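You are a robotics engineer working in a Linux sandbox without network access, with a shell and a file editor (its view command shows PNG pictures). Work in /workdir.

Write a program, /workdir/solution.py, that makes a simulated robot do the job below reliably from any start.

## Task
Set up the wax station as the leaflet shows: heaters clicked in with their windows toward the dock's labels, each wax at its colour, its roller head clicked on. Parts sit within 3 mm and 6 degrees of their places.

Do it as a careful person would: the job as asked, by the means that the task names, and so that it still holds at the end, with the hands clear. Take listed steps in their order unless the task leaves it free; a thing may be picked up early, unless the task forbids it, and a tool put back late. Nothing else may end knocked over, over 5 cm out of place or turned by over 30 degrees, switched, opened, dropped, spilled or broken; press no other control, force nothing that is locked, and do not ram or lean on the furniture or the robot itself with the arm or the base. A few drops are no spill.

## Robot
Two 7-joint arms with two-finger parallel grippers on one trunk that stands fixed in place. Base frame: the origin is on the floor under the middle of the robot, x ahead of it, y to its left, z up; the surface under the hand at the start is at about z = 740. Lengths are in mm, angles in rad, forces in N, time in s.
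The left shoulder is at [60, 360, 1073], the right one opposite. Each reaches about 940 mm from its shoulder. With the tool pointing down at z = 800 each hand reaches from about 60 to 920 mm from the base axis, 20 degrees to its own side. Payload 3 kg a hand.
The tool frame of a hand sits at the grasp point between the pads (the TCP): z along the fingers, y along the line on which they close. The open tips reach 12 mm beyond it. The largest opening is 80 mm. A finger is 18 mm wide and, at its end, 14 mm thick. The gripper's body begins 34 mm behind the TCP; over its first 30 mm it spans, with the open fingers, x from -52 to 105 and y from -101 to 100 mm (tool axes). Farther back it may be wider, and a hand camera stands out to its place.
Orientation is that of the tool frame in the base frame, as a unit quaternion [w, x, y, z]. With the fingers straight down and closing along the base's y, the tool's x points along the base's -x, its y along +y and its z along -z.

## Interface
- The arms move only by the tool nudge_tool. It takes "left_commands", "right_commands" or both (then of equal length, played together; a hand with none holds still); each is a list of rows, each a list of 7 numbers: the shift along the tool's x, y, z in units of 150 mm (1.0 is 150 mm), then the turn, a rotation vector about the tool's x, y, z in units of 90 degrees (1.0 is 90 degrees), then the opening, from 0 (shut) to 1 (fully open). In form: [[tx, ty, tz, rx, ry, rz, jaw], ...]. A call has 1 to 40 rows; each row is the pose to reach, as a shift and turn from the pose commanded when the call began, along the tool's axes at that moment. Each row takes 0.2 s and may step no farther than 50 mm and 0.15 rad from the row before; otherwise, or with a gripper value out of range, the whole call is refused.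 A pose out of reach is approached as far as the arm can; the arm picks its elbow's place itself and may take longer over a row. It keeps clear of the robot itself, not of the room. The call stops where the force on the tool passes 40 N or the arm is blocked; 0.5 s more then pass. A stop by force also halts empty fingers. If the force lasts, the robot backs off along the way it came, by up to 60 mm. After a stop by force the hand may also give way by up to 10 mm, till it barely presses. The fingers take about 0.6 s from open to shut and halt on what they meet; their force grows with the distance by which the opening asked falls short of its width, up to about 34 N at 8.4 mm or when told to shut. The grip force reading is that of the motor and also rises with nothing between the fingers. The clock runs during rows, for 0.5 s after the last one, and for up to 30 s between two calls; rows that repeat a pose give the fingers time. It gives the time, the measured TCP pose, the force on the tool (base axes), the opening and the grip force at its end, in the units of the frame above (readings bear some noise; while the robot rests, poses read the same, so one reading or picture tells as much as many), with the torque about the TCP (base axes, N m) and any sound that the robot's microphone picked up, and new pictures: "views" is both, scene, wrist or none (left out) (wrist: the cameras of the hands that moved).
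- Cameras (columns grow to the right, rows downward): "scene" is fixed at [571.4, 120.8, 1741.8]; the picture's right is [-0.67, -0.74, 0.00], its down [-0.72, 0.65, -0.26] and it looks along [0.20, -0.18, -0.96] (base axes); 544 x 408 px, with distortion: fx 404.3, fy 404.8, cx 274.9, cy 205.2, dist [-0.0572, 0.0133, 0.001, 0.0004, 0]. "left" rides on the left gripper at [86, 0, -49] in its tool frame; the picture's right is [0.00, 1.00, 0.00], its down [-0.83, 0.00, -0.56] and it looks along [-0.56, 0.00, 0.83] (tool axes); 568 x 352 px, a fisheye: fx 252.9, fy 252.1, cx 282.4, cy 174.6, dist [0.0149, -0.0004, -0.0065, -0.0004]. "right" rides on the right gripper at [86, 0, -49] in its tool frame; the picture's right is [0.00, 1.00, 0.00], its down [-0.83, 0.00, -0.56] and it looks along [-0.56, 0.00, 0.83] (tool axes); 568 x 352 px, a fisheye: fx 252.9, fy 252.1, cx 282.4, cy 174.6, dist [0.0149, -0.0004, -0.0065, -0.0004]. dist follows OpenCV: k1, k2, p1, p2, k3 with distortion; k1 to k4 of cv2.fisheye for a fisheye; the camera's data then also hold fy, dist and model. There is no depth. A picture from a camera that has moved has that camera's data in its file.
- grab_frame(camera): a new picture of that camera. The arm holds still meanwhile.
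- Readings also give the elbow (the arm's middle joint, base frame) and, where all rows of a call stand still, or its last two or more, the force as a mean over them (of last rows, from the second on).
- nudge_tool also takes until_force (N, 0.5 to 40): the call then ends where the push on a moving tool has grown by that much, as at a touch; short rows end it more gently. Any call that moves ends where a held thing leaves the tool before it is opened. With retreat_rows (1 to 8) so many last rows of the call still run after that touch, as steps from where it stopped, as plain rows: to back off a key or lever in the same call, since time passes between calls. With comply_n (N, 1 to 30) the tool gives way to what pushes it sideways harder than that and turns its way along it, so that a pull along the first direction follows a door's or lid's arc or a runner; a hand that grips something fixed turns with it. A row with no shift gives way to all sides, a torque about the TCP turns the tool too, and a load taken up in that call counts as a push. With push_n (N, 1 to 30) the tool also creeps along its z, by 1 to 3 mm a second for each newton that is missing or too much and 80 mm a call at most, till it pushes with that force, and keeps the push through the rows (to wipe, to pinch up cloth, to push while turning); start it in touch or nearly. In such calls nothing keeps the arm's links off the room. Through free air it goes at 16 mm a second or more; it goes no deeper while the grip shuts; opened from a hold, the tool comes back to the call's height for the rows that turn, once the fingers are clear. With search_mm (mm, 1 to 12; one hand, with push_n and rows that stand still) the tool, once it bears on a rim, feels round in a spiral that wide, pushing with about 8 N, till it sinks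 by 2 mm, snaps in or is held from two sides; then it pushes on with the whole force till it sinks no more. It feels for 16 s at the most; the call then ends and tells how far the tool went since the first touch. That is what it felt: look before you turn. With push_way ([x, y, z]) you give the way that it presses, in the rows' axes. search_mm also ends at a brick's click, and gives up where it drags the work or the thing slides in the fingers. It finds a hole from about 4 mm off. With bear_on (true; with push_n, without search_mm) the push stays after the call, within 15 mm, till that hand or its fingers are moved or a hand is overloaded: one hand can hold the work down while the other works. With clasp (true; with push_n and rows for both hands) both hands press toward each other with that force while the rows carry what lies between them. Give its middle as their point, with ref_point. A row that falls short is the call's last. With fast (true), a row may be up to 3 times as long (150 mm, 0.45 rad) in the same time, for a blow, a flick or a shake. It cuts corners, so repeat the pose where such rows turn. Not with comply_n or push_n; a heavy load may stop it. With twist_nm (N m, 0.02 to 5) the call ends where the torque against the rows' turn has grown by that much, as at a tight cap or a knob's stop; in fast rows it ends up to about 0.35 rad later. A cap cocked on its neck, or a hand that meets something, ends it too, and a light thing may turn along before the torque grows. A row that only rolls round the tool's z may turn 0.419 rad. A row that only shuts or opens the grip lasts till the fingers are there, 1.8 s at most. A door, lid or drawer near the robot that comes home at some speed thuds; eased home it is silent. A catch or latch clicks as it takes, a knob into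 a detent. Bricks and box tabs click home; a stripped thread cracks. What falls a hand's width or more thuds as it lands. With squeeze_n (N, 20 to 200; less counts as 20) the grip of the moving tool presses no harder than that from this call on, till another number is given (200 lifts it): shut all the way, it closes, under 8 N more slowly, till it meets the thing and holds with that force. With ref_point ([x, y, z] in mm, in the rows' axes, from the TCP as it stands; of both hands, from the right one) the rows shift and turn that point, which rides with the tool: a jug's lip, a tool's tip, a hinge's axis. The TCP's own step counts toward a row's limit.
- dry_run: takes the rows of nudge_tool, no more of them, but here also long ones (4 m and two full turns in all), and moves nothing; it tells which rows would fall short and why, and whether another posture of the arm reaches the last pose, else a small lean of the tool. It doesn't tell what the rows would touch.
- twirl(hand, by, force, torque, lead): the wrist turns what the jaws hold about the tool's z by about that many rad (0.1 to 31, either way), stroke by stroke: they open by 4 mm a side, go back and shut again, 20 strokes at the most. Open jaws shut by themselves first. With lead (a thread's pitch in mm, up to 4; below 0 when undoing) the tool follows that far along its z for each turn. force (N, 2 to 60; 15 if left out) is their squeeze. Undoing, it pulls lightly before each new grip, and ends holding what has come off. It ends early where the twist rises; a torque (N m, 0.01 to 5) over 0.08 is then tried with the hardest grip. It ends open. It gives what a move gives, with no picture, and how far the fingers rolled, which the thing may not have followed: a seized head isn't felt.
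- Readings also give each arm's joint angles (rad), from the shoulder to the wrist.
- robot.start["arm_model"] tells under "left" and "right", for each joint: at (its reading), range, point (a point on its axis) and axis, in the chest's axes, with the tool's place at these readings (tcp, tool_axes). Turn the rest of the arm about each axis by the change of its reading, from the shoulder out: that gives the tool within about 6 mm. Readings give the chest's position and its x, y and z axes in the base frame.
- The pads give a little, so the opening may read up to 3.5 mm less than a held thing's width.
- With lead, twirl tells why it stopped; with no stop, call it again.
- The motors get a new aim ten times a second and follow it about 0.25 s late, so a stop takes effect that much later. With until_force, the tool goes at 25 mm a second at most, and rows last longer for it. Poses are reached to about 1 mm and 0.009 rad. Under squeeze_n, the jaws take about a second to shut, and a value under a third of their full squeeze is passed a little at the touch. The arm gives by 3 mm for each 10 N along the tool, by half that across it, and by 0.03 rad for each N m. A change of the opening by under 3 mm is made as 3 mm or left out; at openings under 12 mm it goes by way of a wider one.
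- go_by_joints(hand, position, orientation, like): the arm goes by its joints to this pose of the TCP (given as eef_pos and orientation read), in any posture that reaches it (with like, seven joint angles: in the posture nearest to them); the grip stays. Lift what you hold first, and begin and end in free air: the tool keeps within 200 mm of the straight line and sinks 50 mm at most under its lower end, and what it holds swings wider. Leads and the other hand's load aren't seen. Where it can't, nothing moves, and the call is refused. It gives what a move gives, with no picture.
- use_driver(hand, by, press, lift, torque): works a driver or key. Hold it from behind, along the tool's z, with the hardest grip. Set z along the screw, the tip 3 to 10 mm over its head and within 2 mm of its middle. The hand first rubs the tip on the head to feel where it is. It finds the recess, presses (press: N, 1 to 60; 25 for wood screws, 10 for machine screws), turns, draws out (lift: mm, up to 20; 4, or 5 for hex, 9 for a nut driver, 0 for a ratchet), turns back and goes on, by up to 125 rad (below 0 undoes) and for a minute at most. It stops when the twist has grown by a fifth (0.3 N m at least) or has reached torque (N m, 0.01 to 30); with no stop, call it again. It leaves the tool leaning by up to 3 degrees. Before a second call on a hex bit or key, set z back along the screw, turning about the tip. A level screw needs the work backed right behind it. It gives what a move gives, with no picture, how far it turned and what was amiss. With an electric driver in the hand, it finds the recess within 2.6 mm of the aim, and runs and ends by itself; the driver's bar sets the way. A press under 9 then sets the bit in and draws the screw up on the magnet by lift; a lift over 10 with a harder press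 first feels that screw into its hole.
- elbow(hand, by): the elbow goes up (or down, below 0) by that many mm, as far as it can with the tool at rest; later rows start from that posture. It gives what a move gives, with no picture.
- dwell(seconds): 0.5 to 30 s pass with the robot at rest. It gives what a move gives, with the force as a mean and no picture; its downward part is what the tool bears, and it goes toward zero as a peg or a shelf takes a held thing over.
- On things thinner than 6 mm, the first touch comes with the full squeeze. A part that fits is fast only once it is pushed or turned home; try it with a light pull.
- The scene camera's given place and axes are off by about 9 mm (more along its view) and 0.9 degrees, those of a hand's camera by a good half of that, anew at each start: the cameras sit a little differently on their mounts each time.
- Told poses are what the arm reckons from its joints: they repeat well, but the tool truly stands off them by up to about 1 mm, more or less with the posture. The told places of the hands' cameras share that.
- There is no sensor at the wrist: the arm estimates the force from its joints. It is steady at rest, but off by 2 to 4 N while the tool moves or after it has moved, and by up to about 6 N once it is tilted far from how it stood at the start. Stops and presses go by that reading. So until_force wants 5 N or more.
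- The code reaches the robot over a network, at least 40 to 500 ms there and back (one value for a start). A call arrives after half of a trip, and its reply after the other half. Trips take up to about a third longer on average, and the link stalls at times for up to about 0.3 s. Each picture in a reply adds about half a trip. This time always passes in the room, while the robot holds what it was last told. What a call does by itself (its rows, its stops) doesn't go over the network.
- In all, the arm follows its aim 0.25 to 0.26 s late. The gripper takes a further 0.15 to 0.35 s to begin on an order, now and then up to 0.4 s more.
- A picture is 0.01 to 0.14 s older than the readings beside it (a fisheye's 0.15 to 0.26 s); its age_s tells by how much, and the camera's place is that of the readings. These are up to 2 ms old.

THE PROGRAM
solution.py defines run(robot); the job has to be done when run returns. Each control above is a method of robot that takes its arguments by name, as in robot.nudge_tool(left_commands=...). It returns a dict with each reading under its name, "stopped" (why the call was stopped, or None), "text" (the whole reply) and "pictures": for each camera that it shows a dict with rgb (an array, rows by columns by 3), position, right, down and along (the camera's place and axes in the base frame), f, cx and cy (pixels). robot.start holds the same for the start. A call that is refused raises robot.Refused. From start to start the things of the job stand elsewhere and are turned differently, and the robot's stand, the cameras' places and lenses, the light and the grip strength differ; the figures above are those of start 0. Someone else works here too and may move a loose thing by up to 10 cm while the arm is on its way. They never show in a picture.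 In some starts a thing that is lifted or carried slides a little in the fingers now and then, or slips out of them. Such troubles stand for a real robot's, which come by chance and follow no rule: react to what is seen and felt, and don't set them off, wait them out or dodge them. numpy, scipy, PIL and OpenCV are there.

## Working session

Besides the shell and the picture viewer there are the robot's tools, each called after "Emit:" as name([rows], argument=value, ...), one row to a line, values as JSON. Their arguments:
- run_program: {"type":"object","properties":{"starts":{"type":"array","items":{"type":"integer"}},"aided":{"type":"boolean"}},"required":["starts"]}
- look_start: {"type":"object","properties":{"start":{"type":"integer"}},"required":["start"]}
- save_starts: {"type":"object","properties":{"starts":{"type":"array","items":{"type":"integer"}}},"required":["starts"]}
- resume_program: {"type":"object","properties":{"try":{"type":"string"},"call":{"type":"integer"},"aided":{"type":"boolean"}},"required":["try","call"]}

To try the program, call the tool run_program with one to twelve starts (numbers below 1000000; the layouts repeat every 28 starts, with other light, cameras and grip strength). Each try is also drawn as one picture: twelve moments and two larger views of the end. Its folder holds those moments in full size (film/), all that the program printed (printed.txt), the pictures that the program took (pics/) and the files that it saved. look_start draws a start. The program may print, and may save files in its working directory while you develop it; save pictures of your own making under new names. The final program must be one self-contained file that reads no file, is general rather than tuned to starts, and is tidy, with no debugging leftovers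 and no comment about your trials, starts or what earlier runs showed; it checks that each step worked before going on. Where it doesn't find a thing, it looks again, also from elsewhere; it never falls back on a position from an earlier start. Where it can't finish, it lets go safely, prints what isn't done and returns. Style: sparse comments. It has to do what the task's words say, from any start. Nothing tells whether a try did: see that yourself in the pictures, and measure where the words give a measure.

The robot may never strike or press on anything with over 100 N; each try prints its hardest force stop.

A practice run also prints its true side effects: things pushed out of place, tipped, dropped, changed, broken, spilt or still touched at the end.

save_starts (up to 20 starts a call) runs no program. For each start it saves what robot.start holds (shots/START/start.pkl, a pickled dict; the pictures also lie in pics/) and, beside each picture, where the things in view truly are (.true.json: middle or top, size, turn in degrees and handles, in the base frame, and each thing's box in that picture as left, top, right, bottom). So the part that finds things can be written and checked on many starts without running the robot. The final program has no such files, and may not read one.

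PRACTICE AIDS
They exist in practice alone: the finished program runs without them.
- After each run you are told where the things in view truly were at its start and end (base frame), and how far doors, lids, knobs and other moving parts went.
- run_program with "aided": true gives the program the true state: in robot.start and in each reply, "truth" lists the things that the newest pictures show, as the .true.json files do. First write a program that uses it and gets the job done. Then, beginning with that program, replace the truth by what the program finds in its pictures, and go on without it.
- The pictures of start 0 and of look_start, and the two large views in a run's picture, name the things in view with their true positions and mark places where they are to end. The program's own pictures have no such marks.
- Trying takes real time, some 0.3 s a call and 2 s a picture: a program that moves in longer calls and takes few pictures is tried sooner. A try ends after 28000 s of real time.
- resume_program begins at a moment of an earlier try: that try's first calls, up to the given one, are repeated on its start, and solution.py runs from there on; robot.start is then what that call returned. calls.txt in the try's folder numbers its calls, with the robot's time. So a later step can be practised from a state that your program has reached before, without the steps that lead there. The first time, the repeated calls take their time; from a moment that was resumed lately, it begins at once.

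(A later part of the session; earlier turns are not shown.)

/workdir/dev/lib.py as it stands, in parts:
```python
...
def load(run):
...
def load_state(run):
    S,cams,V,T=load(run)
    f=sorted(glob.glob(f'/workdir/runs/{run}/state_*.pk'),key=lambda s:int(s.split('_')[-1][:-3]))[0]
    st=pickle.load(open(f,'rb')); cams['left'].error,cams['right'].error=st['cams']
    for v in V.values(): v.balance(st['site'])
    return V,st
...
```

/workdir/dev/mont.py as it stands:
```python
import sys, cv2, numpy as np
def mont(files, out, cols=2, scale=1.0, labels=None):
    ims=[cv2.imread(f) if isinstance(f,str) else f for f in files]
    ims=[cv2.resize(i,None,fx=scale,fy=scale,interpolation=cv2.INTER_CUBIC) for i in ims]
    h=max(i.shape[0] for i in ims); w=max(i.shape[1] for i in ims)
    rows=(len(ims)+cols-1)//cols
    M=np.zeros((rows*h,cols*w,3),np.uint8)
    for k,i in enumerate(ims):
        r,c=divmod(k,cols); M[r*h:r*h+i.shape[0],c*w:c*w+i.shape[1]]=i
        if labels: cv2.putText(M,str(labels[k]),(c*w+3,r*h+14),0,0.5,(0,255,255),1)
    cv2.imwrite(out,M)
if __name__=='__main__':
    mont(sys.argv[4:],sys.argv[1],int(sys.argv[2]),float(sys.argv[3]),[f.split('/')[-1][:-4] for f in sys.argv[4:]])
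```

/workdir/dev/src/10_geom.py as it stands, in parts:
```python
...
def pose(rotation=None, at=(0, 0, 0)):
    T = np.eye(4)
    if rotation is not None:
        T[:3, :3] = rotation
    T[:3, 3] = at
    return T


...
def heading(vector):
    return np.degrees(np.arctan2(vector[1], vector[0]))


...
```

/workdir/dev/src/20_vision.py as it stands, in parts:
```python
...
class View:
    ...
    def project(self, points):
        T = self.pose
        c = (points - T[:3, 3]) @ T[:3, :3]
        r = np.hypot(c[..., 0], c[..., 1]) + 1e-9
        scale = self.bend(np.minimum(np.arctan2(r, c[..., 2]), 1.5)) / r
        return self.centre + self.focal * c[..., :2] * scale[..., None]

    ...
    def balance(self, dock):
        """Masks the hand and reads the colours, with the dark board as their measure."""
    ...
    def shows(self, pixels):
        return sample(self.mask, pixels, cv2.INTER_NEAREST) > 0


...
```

```bash
cd /workdir; sed -n 85,226p dev/src/10_geom.py; cat dev/lib.py dev/ev
```

```text
def ring(width, depth, radius, at=(0, 0, 0), axes=(X, Y), steps=4):
    """A rounded rectangle, counter-clockwise about axes[0] x axes[1]."""
    points = []
    for k, (sx, sy) in enumerate(((1, 1), (-1, 1), (-1, -1), (1, -1))):
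        for a in np.radians(90 * k + np.linspace(0, 90, steps + 1)):
            u = sx * (width / 2 - radius) + radius * np.cos(a)
            v = sy * (depth / 2 - radius) + radius * np.sin(a)
            points.append(np.asarray(at) + u * axes[0] + v * axes[1])
    return np.array(points)


def loft(*sections, steps=4):
    """Corners of a solid with the sections (height, width, depth, corner radius)."""
    return np.vstack([ring(w, d, r, (0, 0, z), steps=steps) for z, w, d, r in sections])


class Solid:
    """A convex piece of a shape."""

    def __init__(self, corners, colour, weight=1.0):
        hull = ConvexHull(corners)
        self.corners = corners[hull.vertices]
        self.planes = np.unique(hull.equations.round(4), axis=0)
        self.colour, self.weight = colour, weight

    def outside(self, points):
        return (points @ self.planes[:, :3].T + self.planes[:, 3]).max(-1)

    def span(self, eye, points):
        """Where the rays from the eye (0) to the points (1) enter and leave the solid."""
        start = self.planes[:, :3] @ eye + self.planes[:, 3]
        rate = (points - eye) @ self.planes[:, :3].T
        rate[np.abs(rate) < 1e-9] = 1e-9
        t = -start / rate
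        return np.where(rate < 0, t, -np.inf).max(1), np.where(rate > 0, t, np.inf).min(1)


class Mark:
    """An outline on a face of a shape, with the given colour inside it."""

    def __init__(self, points, normal, colour, weight=1.0):
        self.points, self.normal, self.colour, self.weight = points, normal, colour, weight


class Shape:
    def __init__(self, kind, colour, solids, marks=()):
        self.kind, self.colour, self.solids, self.marks = kind, colour, solids, marks
        corners = np.vstack([solid.corners for solid in solids])
        self.low, self.high = corners.min(0), corners.max(0)
        self.size, self.middle = self.high - self.low, (self.high + self.low) / 2
        self.corners = corners[ConvexHull(corners).vertices]
        self.paint = self.painted_points()

    def outside(self, points):
        return np.min([solid.outside(points) for solid in self.solids], axis=0)

    def painted_points(self, count=700):
        """Points all over the surface, with their normals and colours."""
        random = np.random.default_rng(0)
        hulls = [ConvexHull(solid.corners) for solid in self.solids]
        faces = np.vstack([hull.points[hull.simplices] for hull in hulls])
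        normals = np.vstack([hull.equations[:, :3] for hull in hulls])
        plain = [solid.colour for solid, hull in zip(self.solids, hulls) for _ in hull.simplices]
        areas = np.linalg.norm(np.cross(faces[:, 1] - faces[:, 0], faces[:, 2] - faces[:, 0]), axis=1)
        chosen = random.choice(len(faces), count, p=areas / areas.sum())
        points = np.einsum("nk,nki->ni", random.dirichlet((1, 1, 1), count), faces[chosen])
        normals = normals[chosen]
        colours = np.array([COLOURS.index(self.colour_at(p, normal, plain[k]))
                            for p, normal, k in zip(points, normals, chosen)])
        keep = (self.outside(points + normals) > 0.5) & (colours != COLOURS.index("shade"))
        if self.kind == "cover":
            keep &= normals[:, 2] > -0.9
        return points[keep], normals[keep], colours[keep]

    def colour_at(self, point, normal, plain):
        for mark in self.marks:
            low, high = mark.points.min(0) - 1, mark.points.max(0) + 1
            if normal @ mark.normal > 0.9 and np.all((low <= point) & (point <= high)):
                return mark.colour
        return plain


SLOT_X = {"yellow": -105.0, "pink": -30.0, "green": 45.0, "blue": 115.0}
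SLOT_Y, SLOT_FLOOR, DOCK_TOP = 4.4, 18.0, 36.0
WAXES = {"yellow": "honey", "pink": "rose", "green": "aloe"}


def dock_shape():
    marks = []
    for colour, x in SLOT_X.items():
        marks.append(Mark(ring(57.8, 21, 6, (x, -32, DOCK_TOP)), Z, colour))
        size = (35.2, 35.2, 17.6) if colour == "blue" else (61.4, 37.6, 7)
        marks.append(Mark(ring(*size, (x, SLOT_Y, DOCK_TOP), steps=6), Z, "shade"))
    body = loft((0, 299.3, 99.2, 15.5), (34.5, 299.3, 99.2, 15.5), (36, 297, 97, 14))
    return Shape("dock", "purple", [Solid(body, "purple", 0.3)], marks)


def heater_shape():
    body = loft((0, 59.6, 35.8, 5.3), (100, 59.6, 35.8, 5.3))
    mouth = Mark(ring(50.2, 25.3, 3, (0, 0, 100)), Z, "shade")
    window = Mark(ring(11.4, 50.3, 5.7, (0, -18, 63), (X, Z)), -Y, "shade", 0.5)
    return Shape("heater", "pale", [Solid(body, "pale")], [mouth, window])


def wax_shape(colour):
    body = loft((0, 49.2, 24.2, 2.6), (107.6, 49.2, 24.2, 2.6))
    neck = loft((107.6, 36.6, 13, 2), (116, 36.6, 13, 2))
    labels = [Mark(ring(40.2, 31, 0.5, (0, 12.1 * side, 19.5), (-side * X, Z), 1), side * Y, "white")
              for side in (-1, 1)]
    return Shape("wax", colour, [Solid(body, colour), Solid(neck, colour)], labels)


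def head_shape(colour, roller):
    body = loft((0, 46.4, 22.1, 3.5), (12.3, 46.4, 22.1, 3.5), (19.2, min(roller + 6, 45), 12.5, 1))
    wheel = np.vstack([ring(11, 11, 5.5, (x, 0, 22.3), (Y, Z)) for x in (-roller / 2, roller / 2)])
    return Shape("head", colour, [Solid(body, colour), Solid(wheel, "white")])


def cover_shape():
    body = loft((0, 55.8, 30.6, 4.7), (46, 55.8, 30.6, 4.7), (48, 52, 26.6, 2.7))
    return Shape("cover", "clear", [Solid(body, "clear")])


def bottle_shape():
    bands = ((((0, 32), (2, 34.4), (24, 34.4)), "blue"), (((24, 34.4), (70, 34.4)), "white"),
             (((70, 34.4), (84, 34.4), (94, 19)), "blue"), (((94, 20.6), (112, 20.6)), "white"))
    return Shape("bottle", "blue", [
        Solid(loft(*[(z, d, d, d / 2) for z, d in sections], steps=6), colour)
        for sections, colour in bands])


DOCK, HEATER, COVER, BOTTLE = dock_shape(), heater_shape(), cover_shape(), bottle_shape()
TRAY = Shape("tray", "red", [Solid(loft((0, 92, 82, 8), (24, 100, 90, 10)), "red")])
BOARD = Shape("board", "shade", [Solid(loft((-8, 650, 340, 14), (0, 650, 340, 14)), "shade")])
WAX = {colour: wax_shape(colour) for colour in WAXES}
HEAD = {colour: head_shape(colour, roller)
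        for colour, roller in (("yellow", 40.2), ("pink", 24.8), ("green", 14))}

# In the dock's frame: the board under it, and the stretch of the table where things may be.
BOARD_AT = pose(at=(0, -85, 0))
WORKTOP = np.array([(-470.0, -275.0), (560.0, 120.0)])
import glob, pickle, json, sys, time
for _f in sorted(glob.glob('/workdir/dev/src/*.py')): exec(compile(open(_f).read(),_f,'exec'))
exec(open('/workdir/dev/debug.py').read())
def log(*a,level=0): print(*a)
np.set_printoptions(precision=2,suppress=True,linewidth=200)
sys.path.insert(0,'/workdir/dev')
from mont import mont
def shape_of(n):
    if 'dock' in n: return DOCK
    if 'heater' in n: return HEATER
    if 'cover' in n: return COVER
    if 'bottle' in n: return BOTTLE
    if 'tray' in n: return TRAY
    for c,w in WAXES.items():
        if w+' wax' in n: return WAX[c]
        if c+' roller' in n: return HEAD[c]
def load(run):
    import os
    if os.path.exists(f'/workdir/runs/{run}/shots.pkl'): S=pickle.load(open(f'/workdir/runs/{run}/shots.pkl','rb'))
    else:
        S=[]; f=open(f'/workdir/runs/{run}/shots.pk','rb')
        while f.peek(1): S.append(pickle.load(f))
    cams={'left':Camera(),'right':Camera()}
    V={i:View(s['pic'],cams[s['cam']],s['read'][s['cam']+'_opening']) for i,s in enumerate(S) if s['cam']!='scene'}
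    T={}
    for s in S:
        for t in s['truth'] or []: T[(t['name'],tuple(t['centre']))]=t
    return S,cams,V,list(T.values())
def true_pose(t):
    sh=shape_of(t['name']); R=turn(Z,t['yaw'])
    return pose(R,np.array(t['centre'])-Z*t['size'][2]/2)
def draw(view,group,sc=3,reach=3,others=(),crop=None,found=True):
    im=cv2.resize(view.rgb[...,::-1].astype(np.uint8),None,fx=sc,fy=sc,interpolation=cv2.INTER_CUBIC)
    m=cv2.resize(view.mask,None,fx=sc,fy=sc,interpolation=cv2.INTER_NEAREST)
    cv2.drawContours(im,cv2.findContours(m,cv2.RETR_LIST,cv2.CHAIN_APPROX_NONE)[0],-1,(255,255,0),1)
    e=Edges(view,group,reach,others)
    for p,w,o,f in zip(e.pixels,e.way,e.offset,e.firmness()):
        a=(p+0.5)*sc-0.5; b=(p+w*o+0.5)*sc-0.5
        if found and f>0.1: cv2.line(im,tuple((a*16).astype(int)),tuple((b*16).astype(int)),(0,255,255),1,cv2.LINE_AA,4)
        cv2.circle(im,tuple((a*16).astype(int)),12,(0,0,255),-1,cv2.LINE_AA,4)
    if crop and len(e.pixels):
        c=(e.pixels.min(0)+e.pixels.max(0))/2*sc; x0=int(np.clip(c[0]-crop[0]/2,0,im.shape[1]-crop[0])); y0=int(np.clip(c[1]-crop[1]/2,0,im.shape[0]-crop[1]))
        im=im[y0:y0+crop[1],x0:x0+crop[0]]
    return im
def load_state(run):
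    S,cams,V,T=load(run)
    f=sorted(glob.glob(f'/workdir/runs/{run}/state_*.pk'),key=lambda s:int(s.split('_')[-1][:-3]))[0]
    st=pickle.load(open(f,'rb')); cams['left'].error,cams['right'].error=st['cams']
    for v in V.values(): v.balance(st['site'])
    return V,st
def cmap(v):
    pal=np.array([(0,255,0),(180,105,255),(0,0,255),(0,220,255),(255,80,0),(200,0,140),(155,155,155),(100,100,100),(120,120,60),(0,0,0)],np.float32)
    return np.clip(v.colours@pal,0,255).astype(np.uint8)*(v.mask[...,None]>0)
class FakeArm(Arm):
    def __init__(s,n):
        s.name=n; s.side=1 if n=='left' else -1; s.shoulder=np.array([60.,360*s.side,1073])
arms=[FakeArm('left'),FakeArm('right')]
def scene_from(run,n):
    st=pickle.load(open(f'/workdir/runs/{run}/state_{n}.pk','rb')); sc=Scene(st['site']); sc.dock=st['dock']
    for p,d in zip(sc.parts,st['parts']): p.__dict__.update(d)
    return sc
#!/bin/bash
# ev RUN [width]: drops, searches, setbacks and the plans that followed them
/workdir/dev/lg $1 400 | grep -v '^    ' | awk '/^=====/{h=$0; on=0; next} /^plan/{p=$0; next} /DROPPED|SETBACK|NOTE/{on=1; if(h){print h; h=""}} on&&/before grip/&&p{print p; p=""} on&&/DROPPED|SETBACK|search|NOTE|UNSEEN|SLID/{print}' | grep -v "slipped out$" | sed 's/roller //; s/SETBACK/!!/; s/outside a move //; s/to bring a .*//; s/\.[0-9]\([] ]\)/\1/g; s/\.\([] ]\)/\1/g; s/true-me/err/' | awk '!s[substr($0,1,40)]++ || /^(==|!!| DROP)/' | uniq | cut -c1-${2:-130}
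```

```bash
cd /workdir; dev/ev 022_start21 140 | tail -40; echo; dev/ev 022_start15 140 | tail -40; cat dev/drops.py; sed -n 1,200p dev/debug.py | head -80
```

```text
plan cover left c2 az 30 t 45^ L561 -> az-100 t 45v L668 h38 to [774 249 747] up skew 0
 in hand cover 0.41 0.65 SLID change [0 2 -3] [3 -0 -0 ] at [775 250 782] yaw -10 tilt 4 | err [-0 -1 1] yaw 170 tilt 175
plan cover left c0 az-100 t 40^ L660 -> az 0 t 40^ L666 h47 SEAT
!! things aren't where they were
search cover 0.48 at [774 247 771] yaw -10 tilt 0 | err [0 0 0] yaw 170 tilt 180
plan cover left c0 az-100 t 40^ L659 -> az 0 t 40^ L666 h47 SEAT
!! things aren't where they were
search cover 0.46 at [774 247 771] yaw -9 tilt 0 | err [0 0 0] yaw 170 tilt 180
plan cover left c0 az -99 t 40^ L658 -> az 0 t 40^ L666 h47 SEAT
!! things aren't where they were
search cover 0.49 at [774 248 771] yaw -11 tilt 0 | err [0 -0 0] yaw 170 tilt 180
plan cover left c0 az-101 t 40^ L663 -> az 0 t 40^ L666 h47 SEAT
!! things aren't where they were
plan cover left c0 az-101 t 40^ L661 -> az 0 t 40^ L666 h47 SEAT
!! things aren't where they were
search cover 0.46 at [774 248 771] yaw -10 tilt 0 | err [0 0 0] yaw 170 tilt 180
!! things aren't where they were
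search cover 0.45 at [774 248 771] yaw -10 tilt 0 | err [0 -0 0] yaw 170 tilt 180
!! things aren't where they were
===== cover green
!! the cover didn't go in
plan cover left c6 az -98 t 35^ L652 -> az 0 t 35^ L706 h47 SEAT
!! things aren't where they were
search cover 0.47 at [775 247 771] yaw -8 tilt 0 | err [-0 0 0] yaw 172 tilt 180
!! things aren't where they were
plan cover left c6 az -97 t 35^ L651 -> az 0 t 35^ L706 h47 SEAT
!! things aren't where they were
search cover 0.48 at [775 247 771] yaw -8 tilt 0 | err [-0 0 0] yaw 172 tilt 180
!! things aren't where they were
search cover 0.41 at [775 248 771] yaw -7 tilt 0 | err [-0 -0 0] yaw 172 tilt 180
plan cover left c6 az -97 t 35^ L650 -> az 0 t 35^ L706 h47 SEAT
!! things aren't where they were
search cover 0.47 at [775 248 771] yaw -8 tilt 0 | err [-0 -0 0] yaw 172 tilt 180
plan cover left c6 az -98 t 35^ L653 -> az 0 t 35^ L706 h47 SEAT
!! things aren't where they were
search cover 0.43 at [775 247 771] yaw -9 tilt 0 | err [-0 0 0] yaw 172 tilt 180
plan cover left c6 az -99 t 35^ L653 -> az 0 t 35^ L706 h47 SEAT
!! things aren't where they were
plan cover left c6 az -98 t 35^ L651 -> az 0 t 35^ L706 h47 SEAT
!! things aren't where they were

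search cover 0.45 at [728 -20 772] yaw 40 tilt 0 | err [-0 -1 -0] yaw -141 tilt 0
search cover 0.31 at [740 44 772] yaw 12 tilt 0 | err [-1 -1 -0] yaw 9 tilt 0
plan cover right c3 az -50 t 40^ L654 -> az 0 t 40^ L673 h47 SEAT
!! the cover wasn't gripped
search cover 0.46 at [729 -20 772] yaw 40 tilt 0 | err [-0 -1 -0] yaw -141 tilt 0
!! the cover wasn't gripped
search oil bottle 0.39 at [664 -131 804] yaw -90 tilt 0 | err [-1 0 -0] yaw -90 tilt 0
search cover 0.39 at [729 -23 772] yaw 39 tilt 0 | err [-0 1 -0] yaw -141 tilt 0
search cover 0.30 at [740 42 772] yaw 12 tilt 0 | err [-1 0 -0] yaw 9 tilt 0
search cover 0.38 at [738 42 772] yaw 9 tilt 0 | err [0 0 -0] yaw 9 tilt 0
!! the cover wasn't gripped
search cover 0.46 at [728 -20 772] yaw 40 tilt 0 | err [0 -1 -0] yaw -141 tilt 0
search cover 0.31 at [740 43 772] yaw 9 tilt 0 | err [-1 -0 -0] yaw 9 tilt 0
!! the cover wasn't gripped
search oil bottle 0.42 at [664 -131 804] yaw -90 tilt 0 | err [-1 0 -0] yaw -90 tilt 0
search cover 0.43 at [728 -22 772] yaw 42 tilt 0 | err [0 0 -0] yaw -141 tilt 0
search cover 0.32 at [740 42 772] yaw 12 tilt 0 | err [-1 0 -0] yaw 9 tilt 0
plan cover right c3 az -48 t 40^ L650 -> az 0 t 40^ L673 h47 SEAT
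!! the cover wasn't gripped
search cover 0.56 at [729 -21 772] yaw 39 tilt 0 | err [-0 -0 -0] yaw -141 tilt 0
search cover 0.37 at [740 42 772] yaw 10 tilt 0 | err [-1 0 -0] yaw 9 tilt 0
plan cover right c3 az -51 t 40^ L655 -> az 0 t 40^ L673 h47 SEAT
!! the cover wasn't gripped
search cover 0.51 at [729 -21 772] yaw 40 tilt 0 | err [-0 -0 -0] yaw -141 tilt 0
search cover 0.33 at [740 42 772] yaw 10 tilt 0 | err [-1 0 -0] yaw 9 tilt 0
!! the cover wasn't gripped
search cover 0.54 at [728 -22 772] yaw 40 tilt 0 | err [-0 0 -0] yaw -141 tilt 0
search cover 0.30 at [740 44 772] yaw 11 tilt 0 | err [-1 -1 -0] yaw 9 tilt 0
plan cover right c3 az -50 t 40^ L653 -> az 0 t 40^ L673 h47 SEAT
!! the cover wasn't gripped
search cover 0.45 at [728 -21 772] yaw 38 tilt 0 | err [0 -0 -0] yaw -141 tilt 0
search cover 0.30 at [740 43 772] yaw 10 tilt 0 | err [-1 -0 -0] yaw 9 tilt 0
search cover 0.29 at [738 42 772] yaw 11 tilt 0 | err [0 0 -0] yaw 9 tilt 0
search cover 0.31 at [740 42 772] yaw 10 tilt 0 | err [-1 0 -0] yaw 9 tilt 0
plan cover right c3 az -50 t 40^ L652 -> az 0 t 40^ L673 h47 SEAT
!! the cover wasn't gripped
search cover 0.51 at [730 -21 772] yaw 40 tilt 0 | err [-1 -0 -0] yaw -141 tilt 0
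search cover 0.38 at [741 43 772] yaw 10 tilt 0 | err [-2 -0 -0] yaw 9 tilt 0
plan cover right c3 az -50 t 40^ L655 -> az 0 t 40^ L673 h47 SEAT
!! the cover wasn't gripped

_send = Arm.send; _dropped = set(); _rng = np.random.default_rng(); DROP = 0.45
def _dropping(self, path, **o):
    if self.load and not o and len(path) >= 6 and id(self.load) not in _dropped:
        _dropped.add(id(self.load))
        if _rng.random() < DROP:
            k = _rng.integers(2, len(path) - 1); rows = self.rows(path[:k + 2])
            for r in rows[k - 1:]: r[6] = float(min(1, (self.opening + 8) / 80))
            self.take(self.robot.nudge_tool(**{self.name + '_commands': rows}, views='none'))
            part, self.load = self.load, None
            part.pose, part.found = self.tool @ self.held, False
            log('  DROPPED', part.name, k, len(path), (path[k] @ self.held)[:3, 3])
            raise Slip('the %s slipped out' % part.name)
    return _send(self, path, **o)
Arm.send = _dropping


import pickle, atexit, sys as _sys
np.set_printoptions(precision=1, suppress=True, linewidth=220)
DBG = dict(truth={}, shots=[], robot=None, fine=[], last=[])
def log(*a, level=0):
    line = ' '.join(str(x) for x in a)
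    open('fine.txt', 'a').write(line + '\n')
    pass
def fmt(T):
    v = untwist(T); return '%s %s' % (v[:3], np.degrees(v[3:]))
def _match(shape, name):
    k = {'dock': 'dock', 'heater': 'roll-on', 'cover': 'cover', 'bottle': 'bottle', 'tray': 'tray'}.get(shape.kind)
    if shape.kind == 'wax': k = WAXES[shape.colour] + ' wax'
    if shape.kind == 'head': k = shape.colour + ' roller'
    return k in name
def compare(shape, T):
    if T is None: return 'none'
    m = apply(T, shape.middle); L = [t for t in DBG['last'] + list(DBG['truth'].values()) if _match(shape, t['name'])]
    tilt = np.degrees(np.arccos(np.clip(T[2, 2], -1, 1)))
    s = 'at %s yaw %.0f tilt %.0f' % (m, heading(T[:3, 0]), tilt)
    if not L: return s
    t = min(L, key=lambda t: np.linalg.norm(m - t['centre']))
    return s + ' | true-me %s yaw %.0f tilt %s' % (t['centre'] - m, t['yaw'], t['tilt'])
def truth_of(arm, shape, T):
    if not DBG['truth']: return ''
    DBG['robot'].grab_frame(camera=arm.name)
    return compare(shape, T)
def describe(m):
    f = lambda T: 'az%4.0f t%3.0f%s L%.0f' % (heading(T[:3, 2]), np.degrees(np.arccos(-T[2, 2])), '^' if T[2, 0] > 0 else 'v', np.linalg.norm(wrists(m.arm, T[None])[0] - m.arm.shoulder))
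    return '%s c%.1f %s -> %s h%.0f %s' % (m.arm.name, m.cost, f(m.start @ m.grasp), f(m.end @ m.grasp), m.grasp[2, 3], 'SEAT' if m.seats else 'to %s %s skew %d' % (m.end[:3, 3], 'up' if is_upright(m.end) else 'lying', m.skew))
class spy:
    def __init__(s, robot):
        s.r = robot; DBG['robot'] = s; s.open = {h: robot.start[h + '_opening'] for h in ('left', 'right')}; s.n = 0
    def __getattr__(s, n): return getattr(s.r, n)
    def nudge_tool(s, **k):
        r = s.r.nudge_tool(**k); s.n += 1
        for h in s.open: s.open[h] = r[h + '_opening']
        return r
    def go_by_joints(s, **k):
        s.n += 1; return s.r.go_by_joints(**k)
    def dry_run(s, **k):
        s.n += 1; r = s.r.dry_run(**k)
        if 'every row is in reach' not in r: log('    dry run:', r['text'][:300])
        return r
    def grab_frame(s, camera):
        r = s.r.grab_frame(camera=camera); s.n += 1
        DBG['last'] = r.get('truth') or []
        for t in DBG['last']: DBG['truth'][(t['name'], tuple(t['centre']))] = t
        log('    [shot %d call %d]' % (len(DBG['shots']), s.n), level=1)
        DBG['shots'].append(0)
        with open('shots.pk', 'ab') as f:
            pickle.dump(dict(cam=camera, pic=r['pictures'][camera], truth=r.get('truth'), read={camera + '_opening': s.open[camera]}), f)
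        return r
def checkpoint(job):
    sc = job.scene; P = sc.parts
    st = dict(site=sc.site, dock=sc.dock, parts=[{k: v for k, v in p.__dict__.items() if k != 'shape'} for p in P],
              stacks={c: {k: P.index(p) for k, p in s.items()} for c, s in job.stacks.items()},
              cams=[a.camera.error for a in job.arms], jaws=[a.jaw for a in job.arms], tools=[a.tool for a in job.arms])
    DBG['robot'].dwell(seconds=0.5); DBG['robot'].n += 1
    pickle.dump(st, open('state_%d.pk' % DBG['robot'].n, 'wb')); log('  CHECKPOINT', DBG['robot'].n, level=1)
def restore(job):
    if DBG['robot'].start['clock'] < 1: return False
    import base64
    st = pickle.loads(base64.b64decode(RESUME[1])); DBG['robot'].n = RESUME[0]
    print('restored', [a.tool[:3, 3] - T[:3, 3] for a, T in zip(job.arms, st['tools'])])
    job.scene = sc = Scene(st['site']); sc.dock = st['dock']
    for p, d in zip(sc.parts, st['parts']): p.__dict__.update(d)
    job.stacks = {c: {k: sc.parts[i] for k, i in s.items()} for c, s in st['stacks'].items()}
    for a, e, j in zip(job.arms, st['cams'], st['jaws']): a.camera.error, a.jaw = e, j
    return True
STOP_AT = None
```

```bash
cd /workdir; cat > dev/t_cov.py <<'E'
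exec(open('/workdir/dev/lib.py').read())
for run in sys.argv[1:]:
    S,cams,V,T=load(run)
    seen={}
    for i,s in enumerate(S):
        for t in s['truth'] or []:
            if 'cover' in t['name'] and t['tilt'] and abs(t['tilt'])>20:
                seen.setdefault((t['name'],tuple(np.round(np.array(t['centre'])/4)*4),round(t['tilt']/10)*10,round(t['yaw']/10)*10),[]).append(i)
    for k,v in seen.items():
        if len(v)>2: print(run,k,v[:14],len(v))
print([t for t in T if 'cover' in t['name']][-1])
E
OMP_NUM_THREADS=1 python3 dev/t_cov.py 022_start0 022_start21 022_start15 022_start1 022_start4 022_start7 | sed 's/np.float64//g'
```

```text
(no output)
```

```bash
cd /workdir; ls -la runs/022_start*/shots.pk; (OMP_NUM_THREADS=1 python3 dev/t_cov.py 022_start0; echo rc $?) 2>&1 | sed 's/np.float64//g'
```

```text
-rw-r--r-- 1 agent agent 231399039 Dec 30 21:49 runs/022_start0/shots.pk
-rw-r--r-- 1 agent agent  88585768 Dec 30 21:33 runs/022_start1/shots.pk
-rw-r--r-- 1 agent agent 195845265 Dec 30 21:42 runs/022_start15/shots.pk
-rw-r--r-- 1 agent agent 188015837 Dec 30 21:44 runs/022_start21/shots.pk
-rw-r--r-- 1 agent agent 119319718 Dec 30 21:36 runs/022_start4/shots.pk
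-rw-r--r-- 1 agent agent 107869080 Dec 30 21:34 runs/022_start7/shots.pk
bash: line 281:  6737 Killed                     OMP_NUM_THREADS=1 python3 dev/t_cov.py 022_start0
rc 137
```

```bash
cd /workdir; python3 - <<'E'
s=open('dev/lib.py').read()
s=s.replace("""    V={i:View(s['pic'],cams[s['cam']],s['read'][s['cam']+'_opening']) for i,s in enumerate(S) if s['cam']!='scene'}
""","""    V=Lazy(S,cams)
""")
s=s.replace("def load(run):","""class Lazy:
    def __init__(s,S,cams): s.S,s.cams,s.site,s.cache=S,cams,None,{}
    def __getitem__(s,i):
        if i not in s.cache:
            if len(s.cache)>40: s.cache.pop(next(iter(s.cache)))
            x=s.S[i]; v=View(x['pic'],s.cams[x['cam']],x['read'][x['cam']+'_opening'])
            if s.site is not None: v.balance(s.site)
            s.cache[i]=v
        return s.cache[i]
    def keys(s): return [i for i,x in enumerate(s.S) if x['cam']!='scene']
    def __iter__(s): return iter(s.keys())
    def __len__(s): return len(s.S)
    def values(s): return [s[i] for i in s.keys()]
    def items(s): return [(i,s[i]) for i in s.keys()]
def load(run):""")
s=s.replace("    for v in V.values(): v.balance(st['site'])\n    return V,st","    V.site=st['site']\n    return V,st")
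open('dev/lib.py','w').write(s)
E
OMP_NUM_THREADS=1 python3 dev/t_cov.py 022_start0 022_start21 022_start15 022_start1 022_start4 022_start7 | sed 's/np.float64//g'
```

```text
022_start0 ('clear roller cover', ((676.0), (-104.0), (776.0)), 50, -140) [65, 66, 67, 68, 69, 70, 71, 72, 73, 74, 75, 76, 77, 78] 55
022_start0 ('clear roller cover', ((792.0), (-464.0), (756.0)), 90, 100) [125, 126, 127, 128, 129, 130, 131, 132, 133, 134, 135, 136, 137, 138] 116
022_start0 ('clear roller cover', ((752.0), (84.0), (764.0)), 90, -90) [229, 230, 231, 232, 233, 234, 235, 236, 237, 238, 239, 240, 241, 242] 30
022_start0 ('clear roller cover', ((760.0), (-488.0), (764.0)), 180, -150) [242, 243, 244, 245, 246, 247, 248, 249, 250, 251, 252, 253, 254, 255] 142
022_start0 ('clear roller cover', ((640.0), (84.0), (784.0)), 180, -90) [262, 275, 288] 3
022_start0 ('clear roller cover', ((856.0), (4.0), (936.0)), 180, -90) [266, 270, 272, 279, 283, 287] 6
022_start0 ('clear roller cover', ((860.0), (4.0), (936.0)), 180, -90) [268, 269, 273, 281, 282, 285] 6
022_start0 ('clear roller cover', ((856.0), (0.0), (936.0)), 180, -90) [271, 274, 284] 3
022_start0 ('clear roller cover', ((640.0), (84.0), (772.0)), 180, -90) [276, 277, 289, 290, 291, 292, 293, 294, 295, 296, 297, 298, 299, 300] 76
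022_start21 ('clear roller cover', ((760.0), (120.0), (764.0)), 90, -80) [147, 148, 149, 150, 151, 152, 153, 154, 155, 156, 157, 158, 159, 160] 24
022_start21 ('clear roller cover', ((716.0), (8.0), (764.0)), 90, 10) [159, 160, 161, 162, 163, 164, 165, 166, 167, 168, 169, 170, 171, 172] 153
022_start21 ('clear roller cover', ((776.0), (248.0), (772.0)), 180, 170) [175, 176, 177, 178, 179, 180, 181, 182, 183, 184, 185, 186, 187, 188] 126
022_start21 ('clear roller cover', ((860.0), (-24.0), (936.0)), 180, -90) [226, 228, 229, 231, 232] 5
022_start7 ('clear roller cover', ((672.0), (208.0), (768.0)), 90, -80) [55, 56, 57, 58, 59, 60, 61, 62, 63, 64, 65, 66, 67, 68] 86
022_start7 ('clear roller cover', ((672.0), (204.0), (764.0)), 90, -80) [141, 142, 143, 144, 145, 146, 147, 148, 149, 150, 151, 152, 153, 154] 38
{'name': 'clear roller cover', 'centre': [861.0, -25.0, 890.0], 'size': [56.0, 31.0, 48.0], 'yaw': 90.0, 'tilt': 0, 'foot_top_z': [866.0, 914.0]}
```

```bash
cd /workdir; cat > dev/t_cov2.py <<'E'
exec(open('/workdir/dev/lib.py').read())
def crops(run,centre,idx,n=6,half=42):
    V,st=load_state(run); out=[]
    c=np.array(centre,float)
    cand=[]
    for i in idx:
        s=V.S[i]
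        if not any('cover' in t['name'] and np.linalg.norm(np.array(t['centre'])-c)<6 for t in s['truth']): continue
        v=V[i]; p=v.project(c[None])
        if v.shows(p)[0]: cand.append((np.linalg.norm(v.pose[:3,3]-c),i))
    cand.sort(); got=[]
    for d,i in cand:
        v=V[i]
        if any(np.linalg.norm(v.pose[:3,3]-e)<25 for e in got): continue
        got.append(v.pose[:3,3])
        p=v.project(c[None])[0]; r=int(253*half/d)
        im=cv2.getRectSubPix(v.rgb[...,::-1].copy(),(2*r,2*r),tuple(map(float,p)))
        im=np.clip(cv2.resize(im,(256,256),interpolation=cv2.INTER_CUBIC)*(95/v.grey.mean()),0,255).astype(np.uint8)
        e=v.pose[:3,3]-c
        cv2.putText(im,'%d d%.0f az%.0f el%.0f'%(i,d,heading(e),np.degrees(np.arcsin(e[2]/d))),(2,12),0,0.42,(0,255,255),1)
        out.append(im)
        if len(out)==n: break
    while len(out)<n: out.append(np.zeros((256,256,3),np.uint8))
    return np.hstack(out)
rows=[crops('022_start21',(760,120,764),range(147,172)),crops('022_start21',(716,8,764),range(159,200)),crops('022_start21',(776,248,772),range(175,225)),crops('022_start0',(752,84,764),range(229,259)),crops('022_start7',(672,208,768),range(55,100))]
cv2.imwrite('/workdir/dev/cov.png',np.vstack(rows))
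E
OMP_NUM_THREADS=1 python3 dev/t_cov2.py
```

```text
(no output)
```

View /workdir/dev/cov.png

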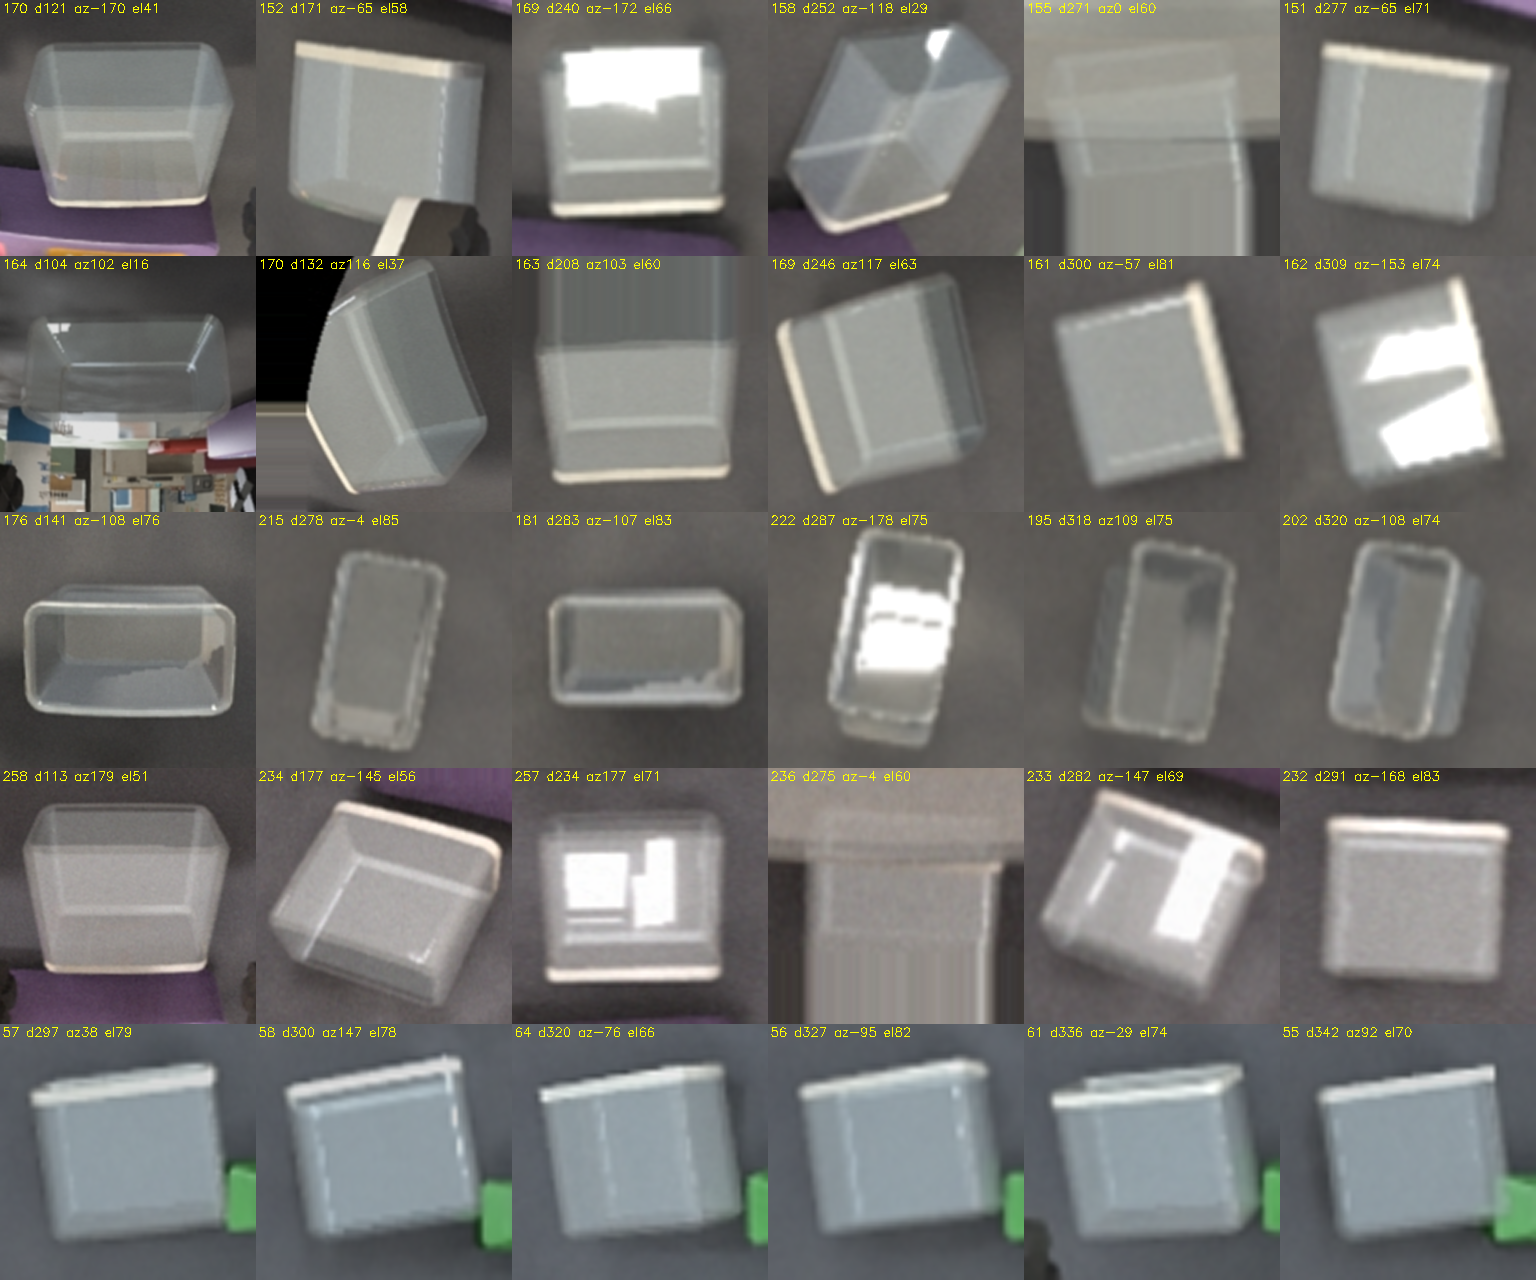

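```bash
cd /workdir; python3 - <<'E'
s=open('dev/t_cov2.py').read()
i=s.index('rows=[')
s=s[:i]+"""rows=[crops('022_start15',(728,-21,772),range(100,300,2),half=38),crops('022_start15',(740,42,772),range(100,300,2),half=38),crops('022_start0',(640,84,772),range(276,340),half=38),crops('022_start0',(760,-488,764),range(242,262),half=38)]
cv2.imwrite('/workdir/dev/cov.png',np.vstack(rows))
"""
open('dev/t_cov3.py','w').write(s)
E
OMP_NUM_THREADS=1 python3 dev/t_cov3.py
```

```text
(no output)
```

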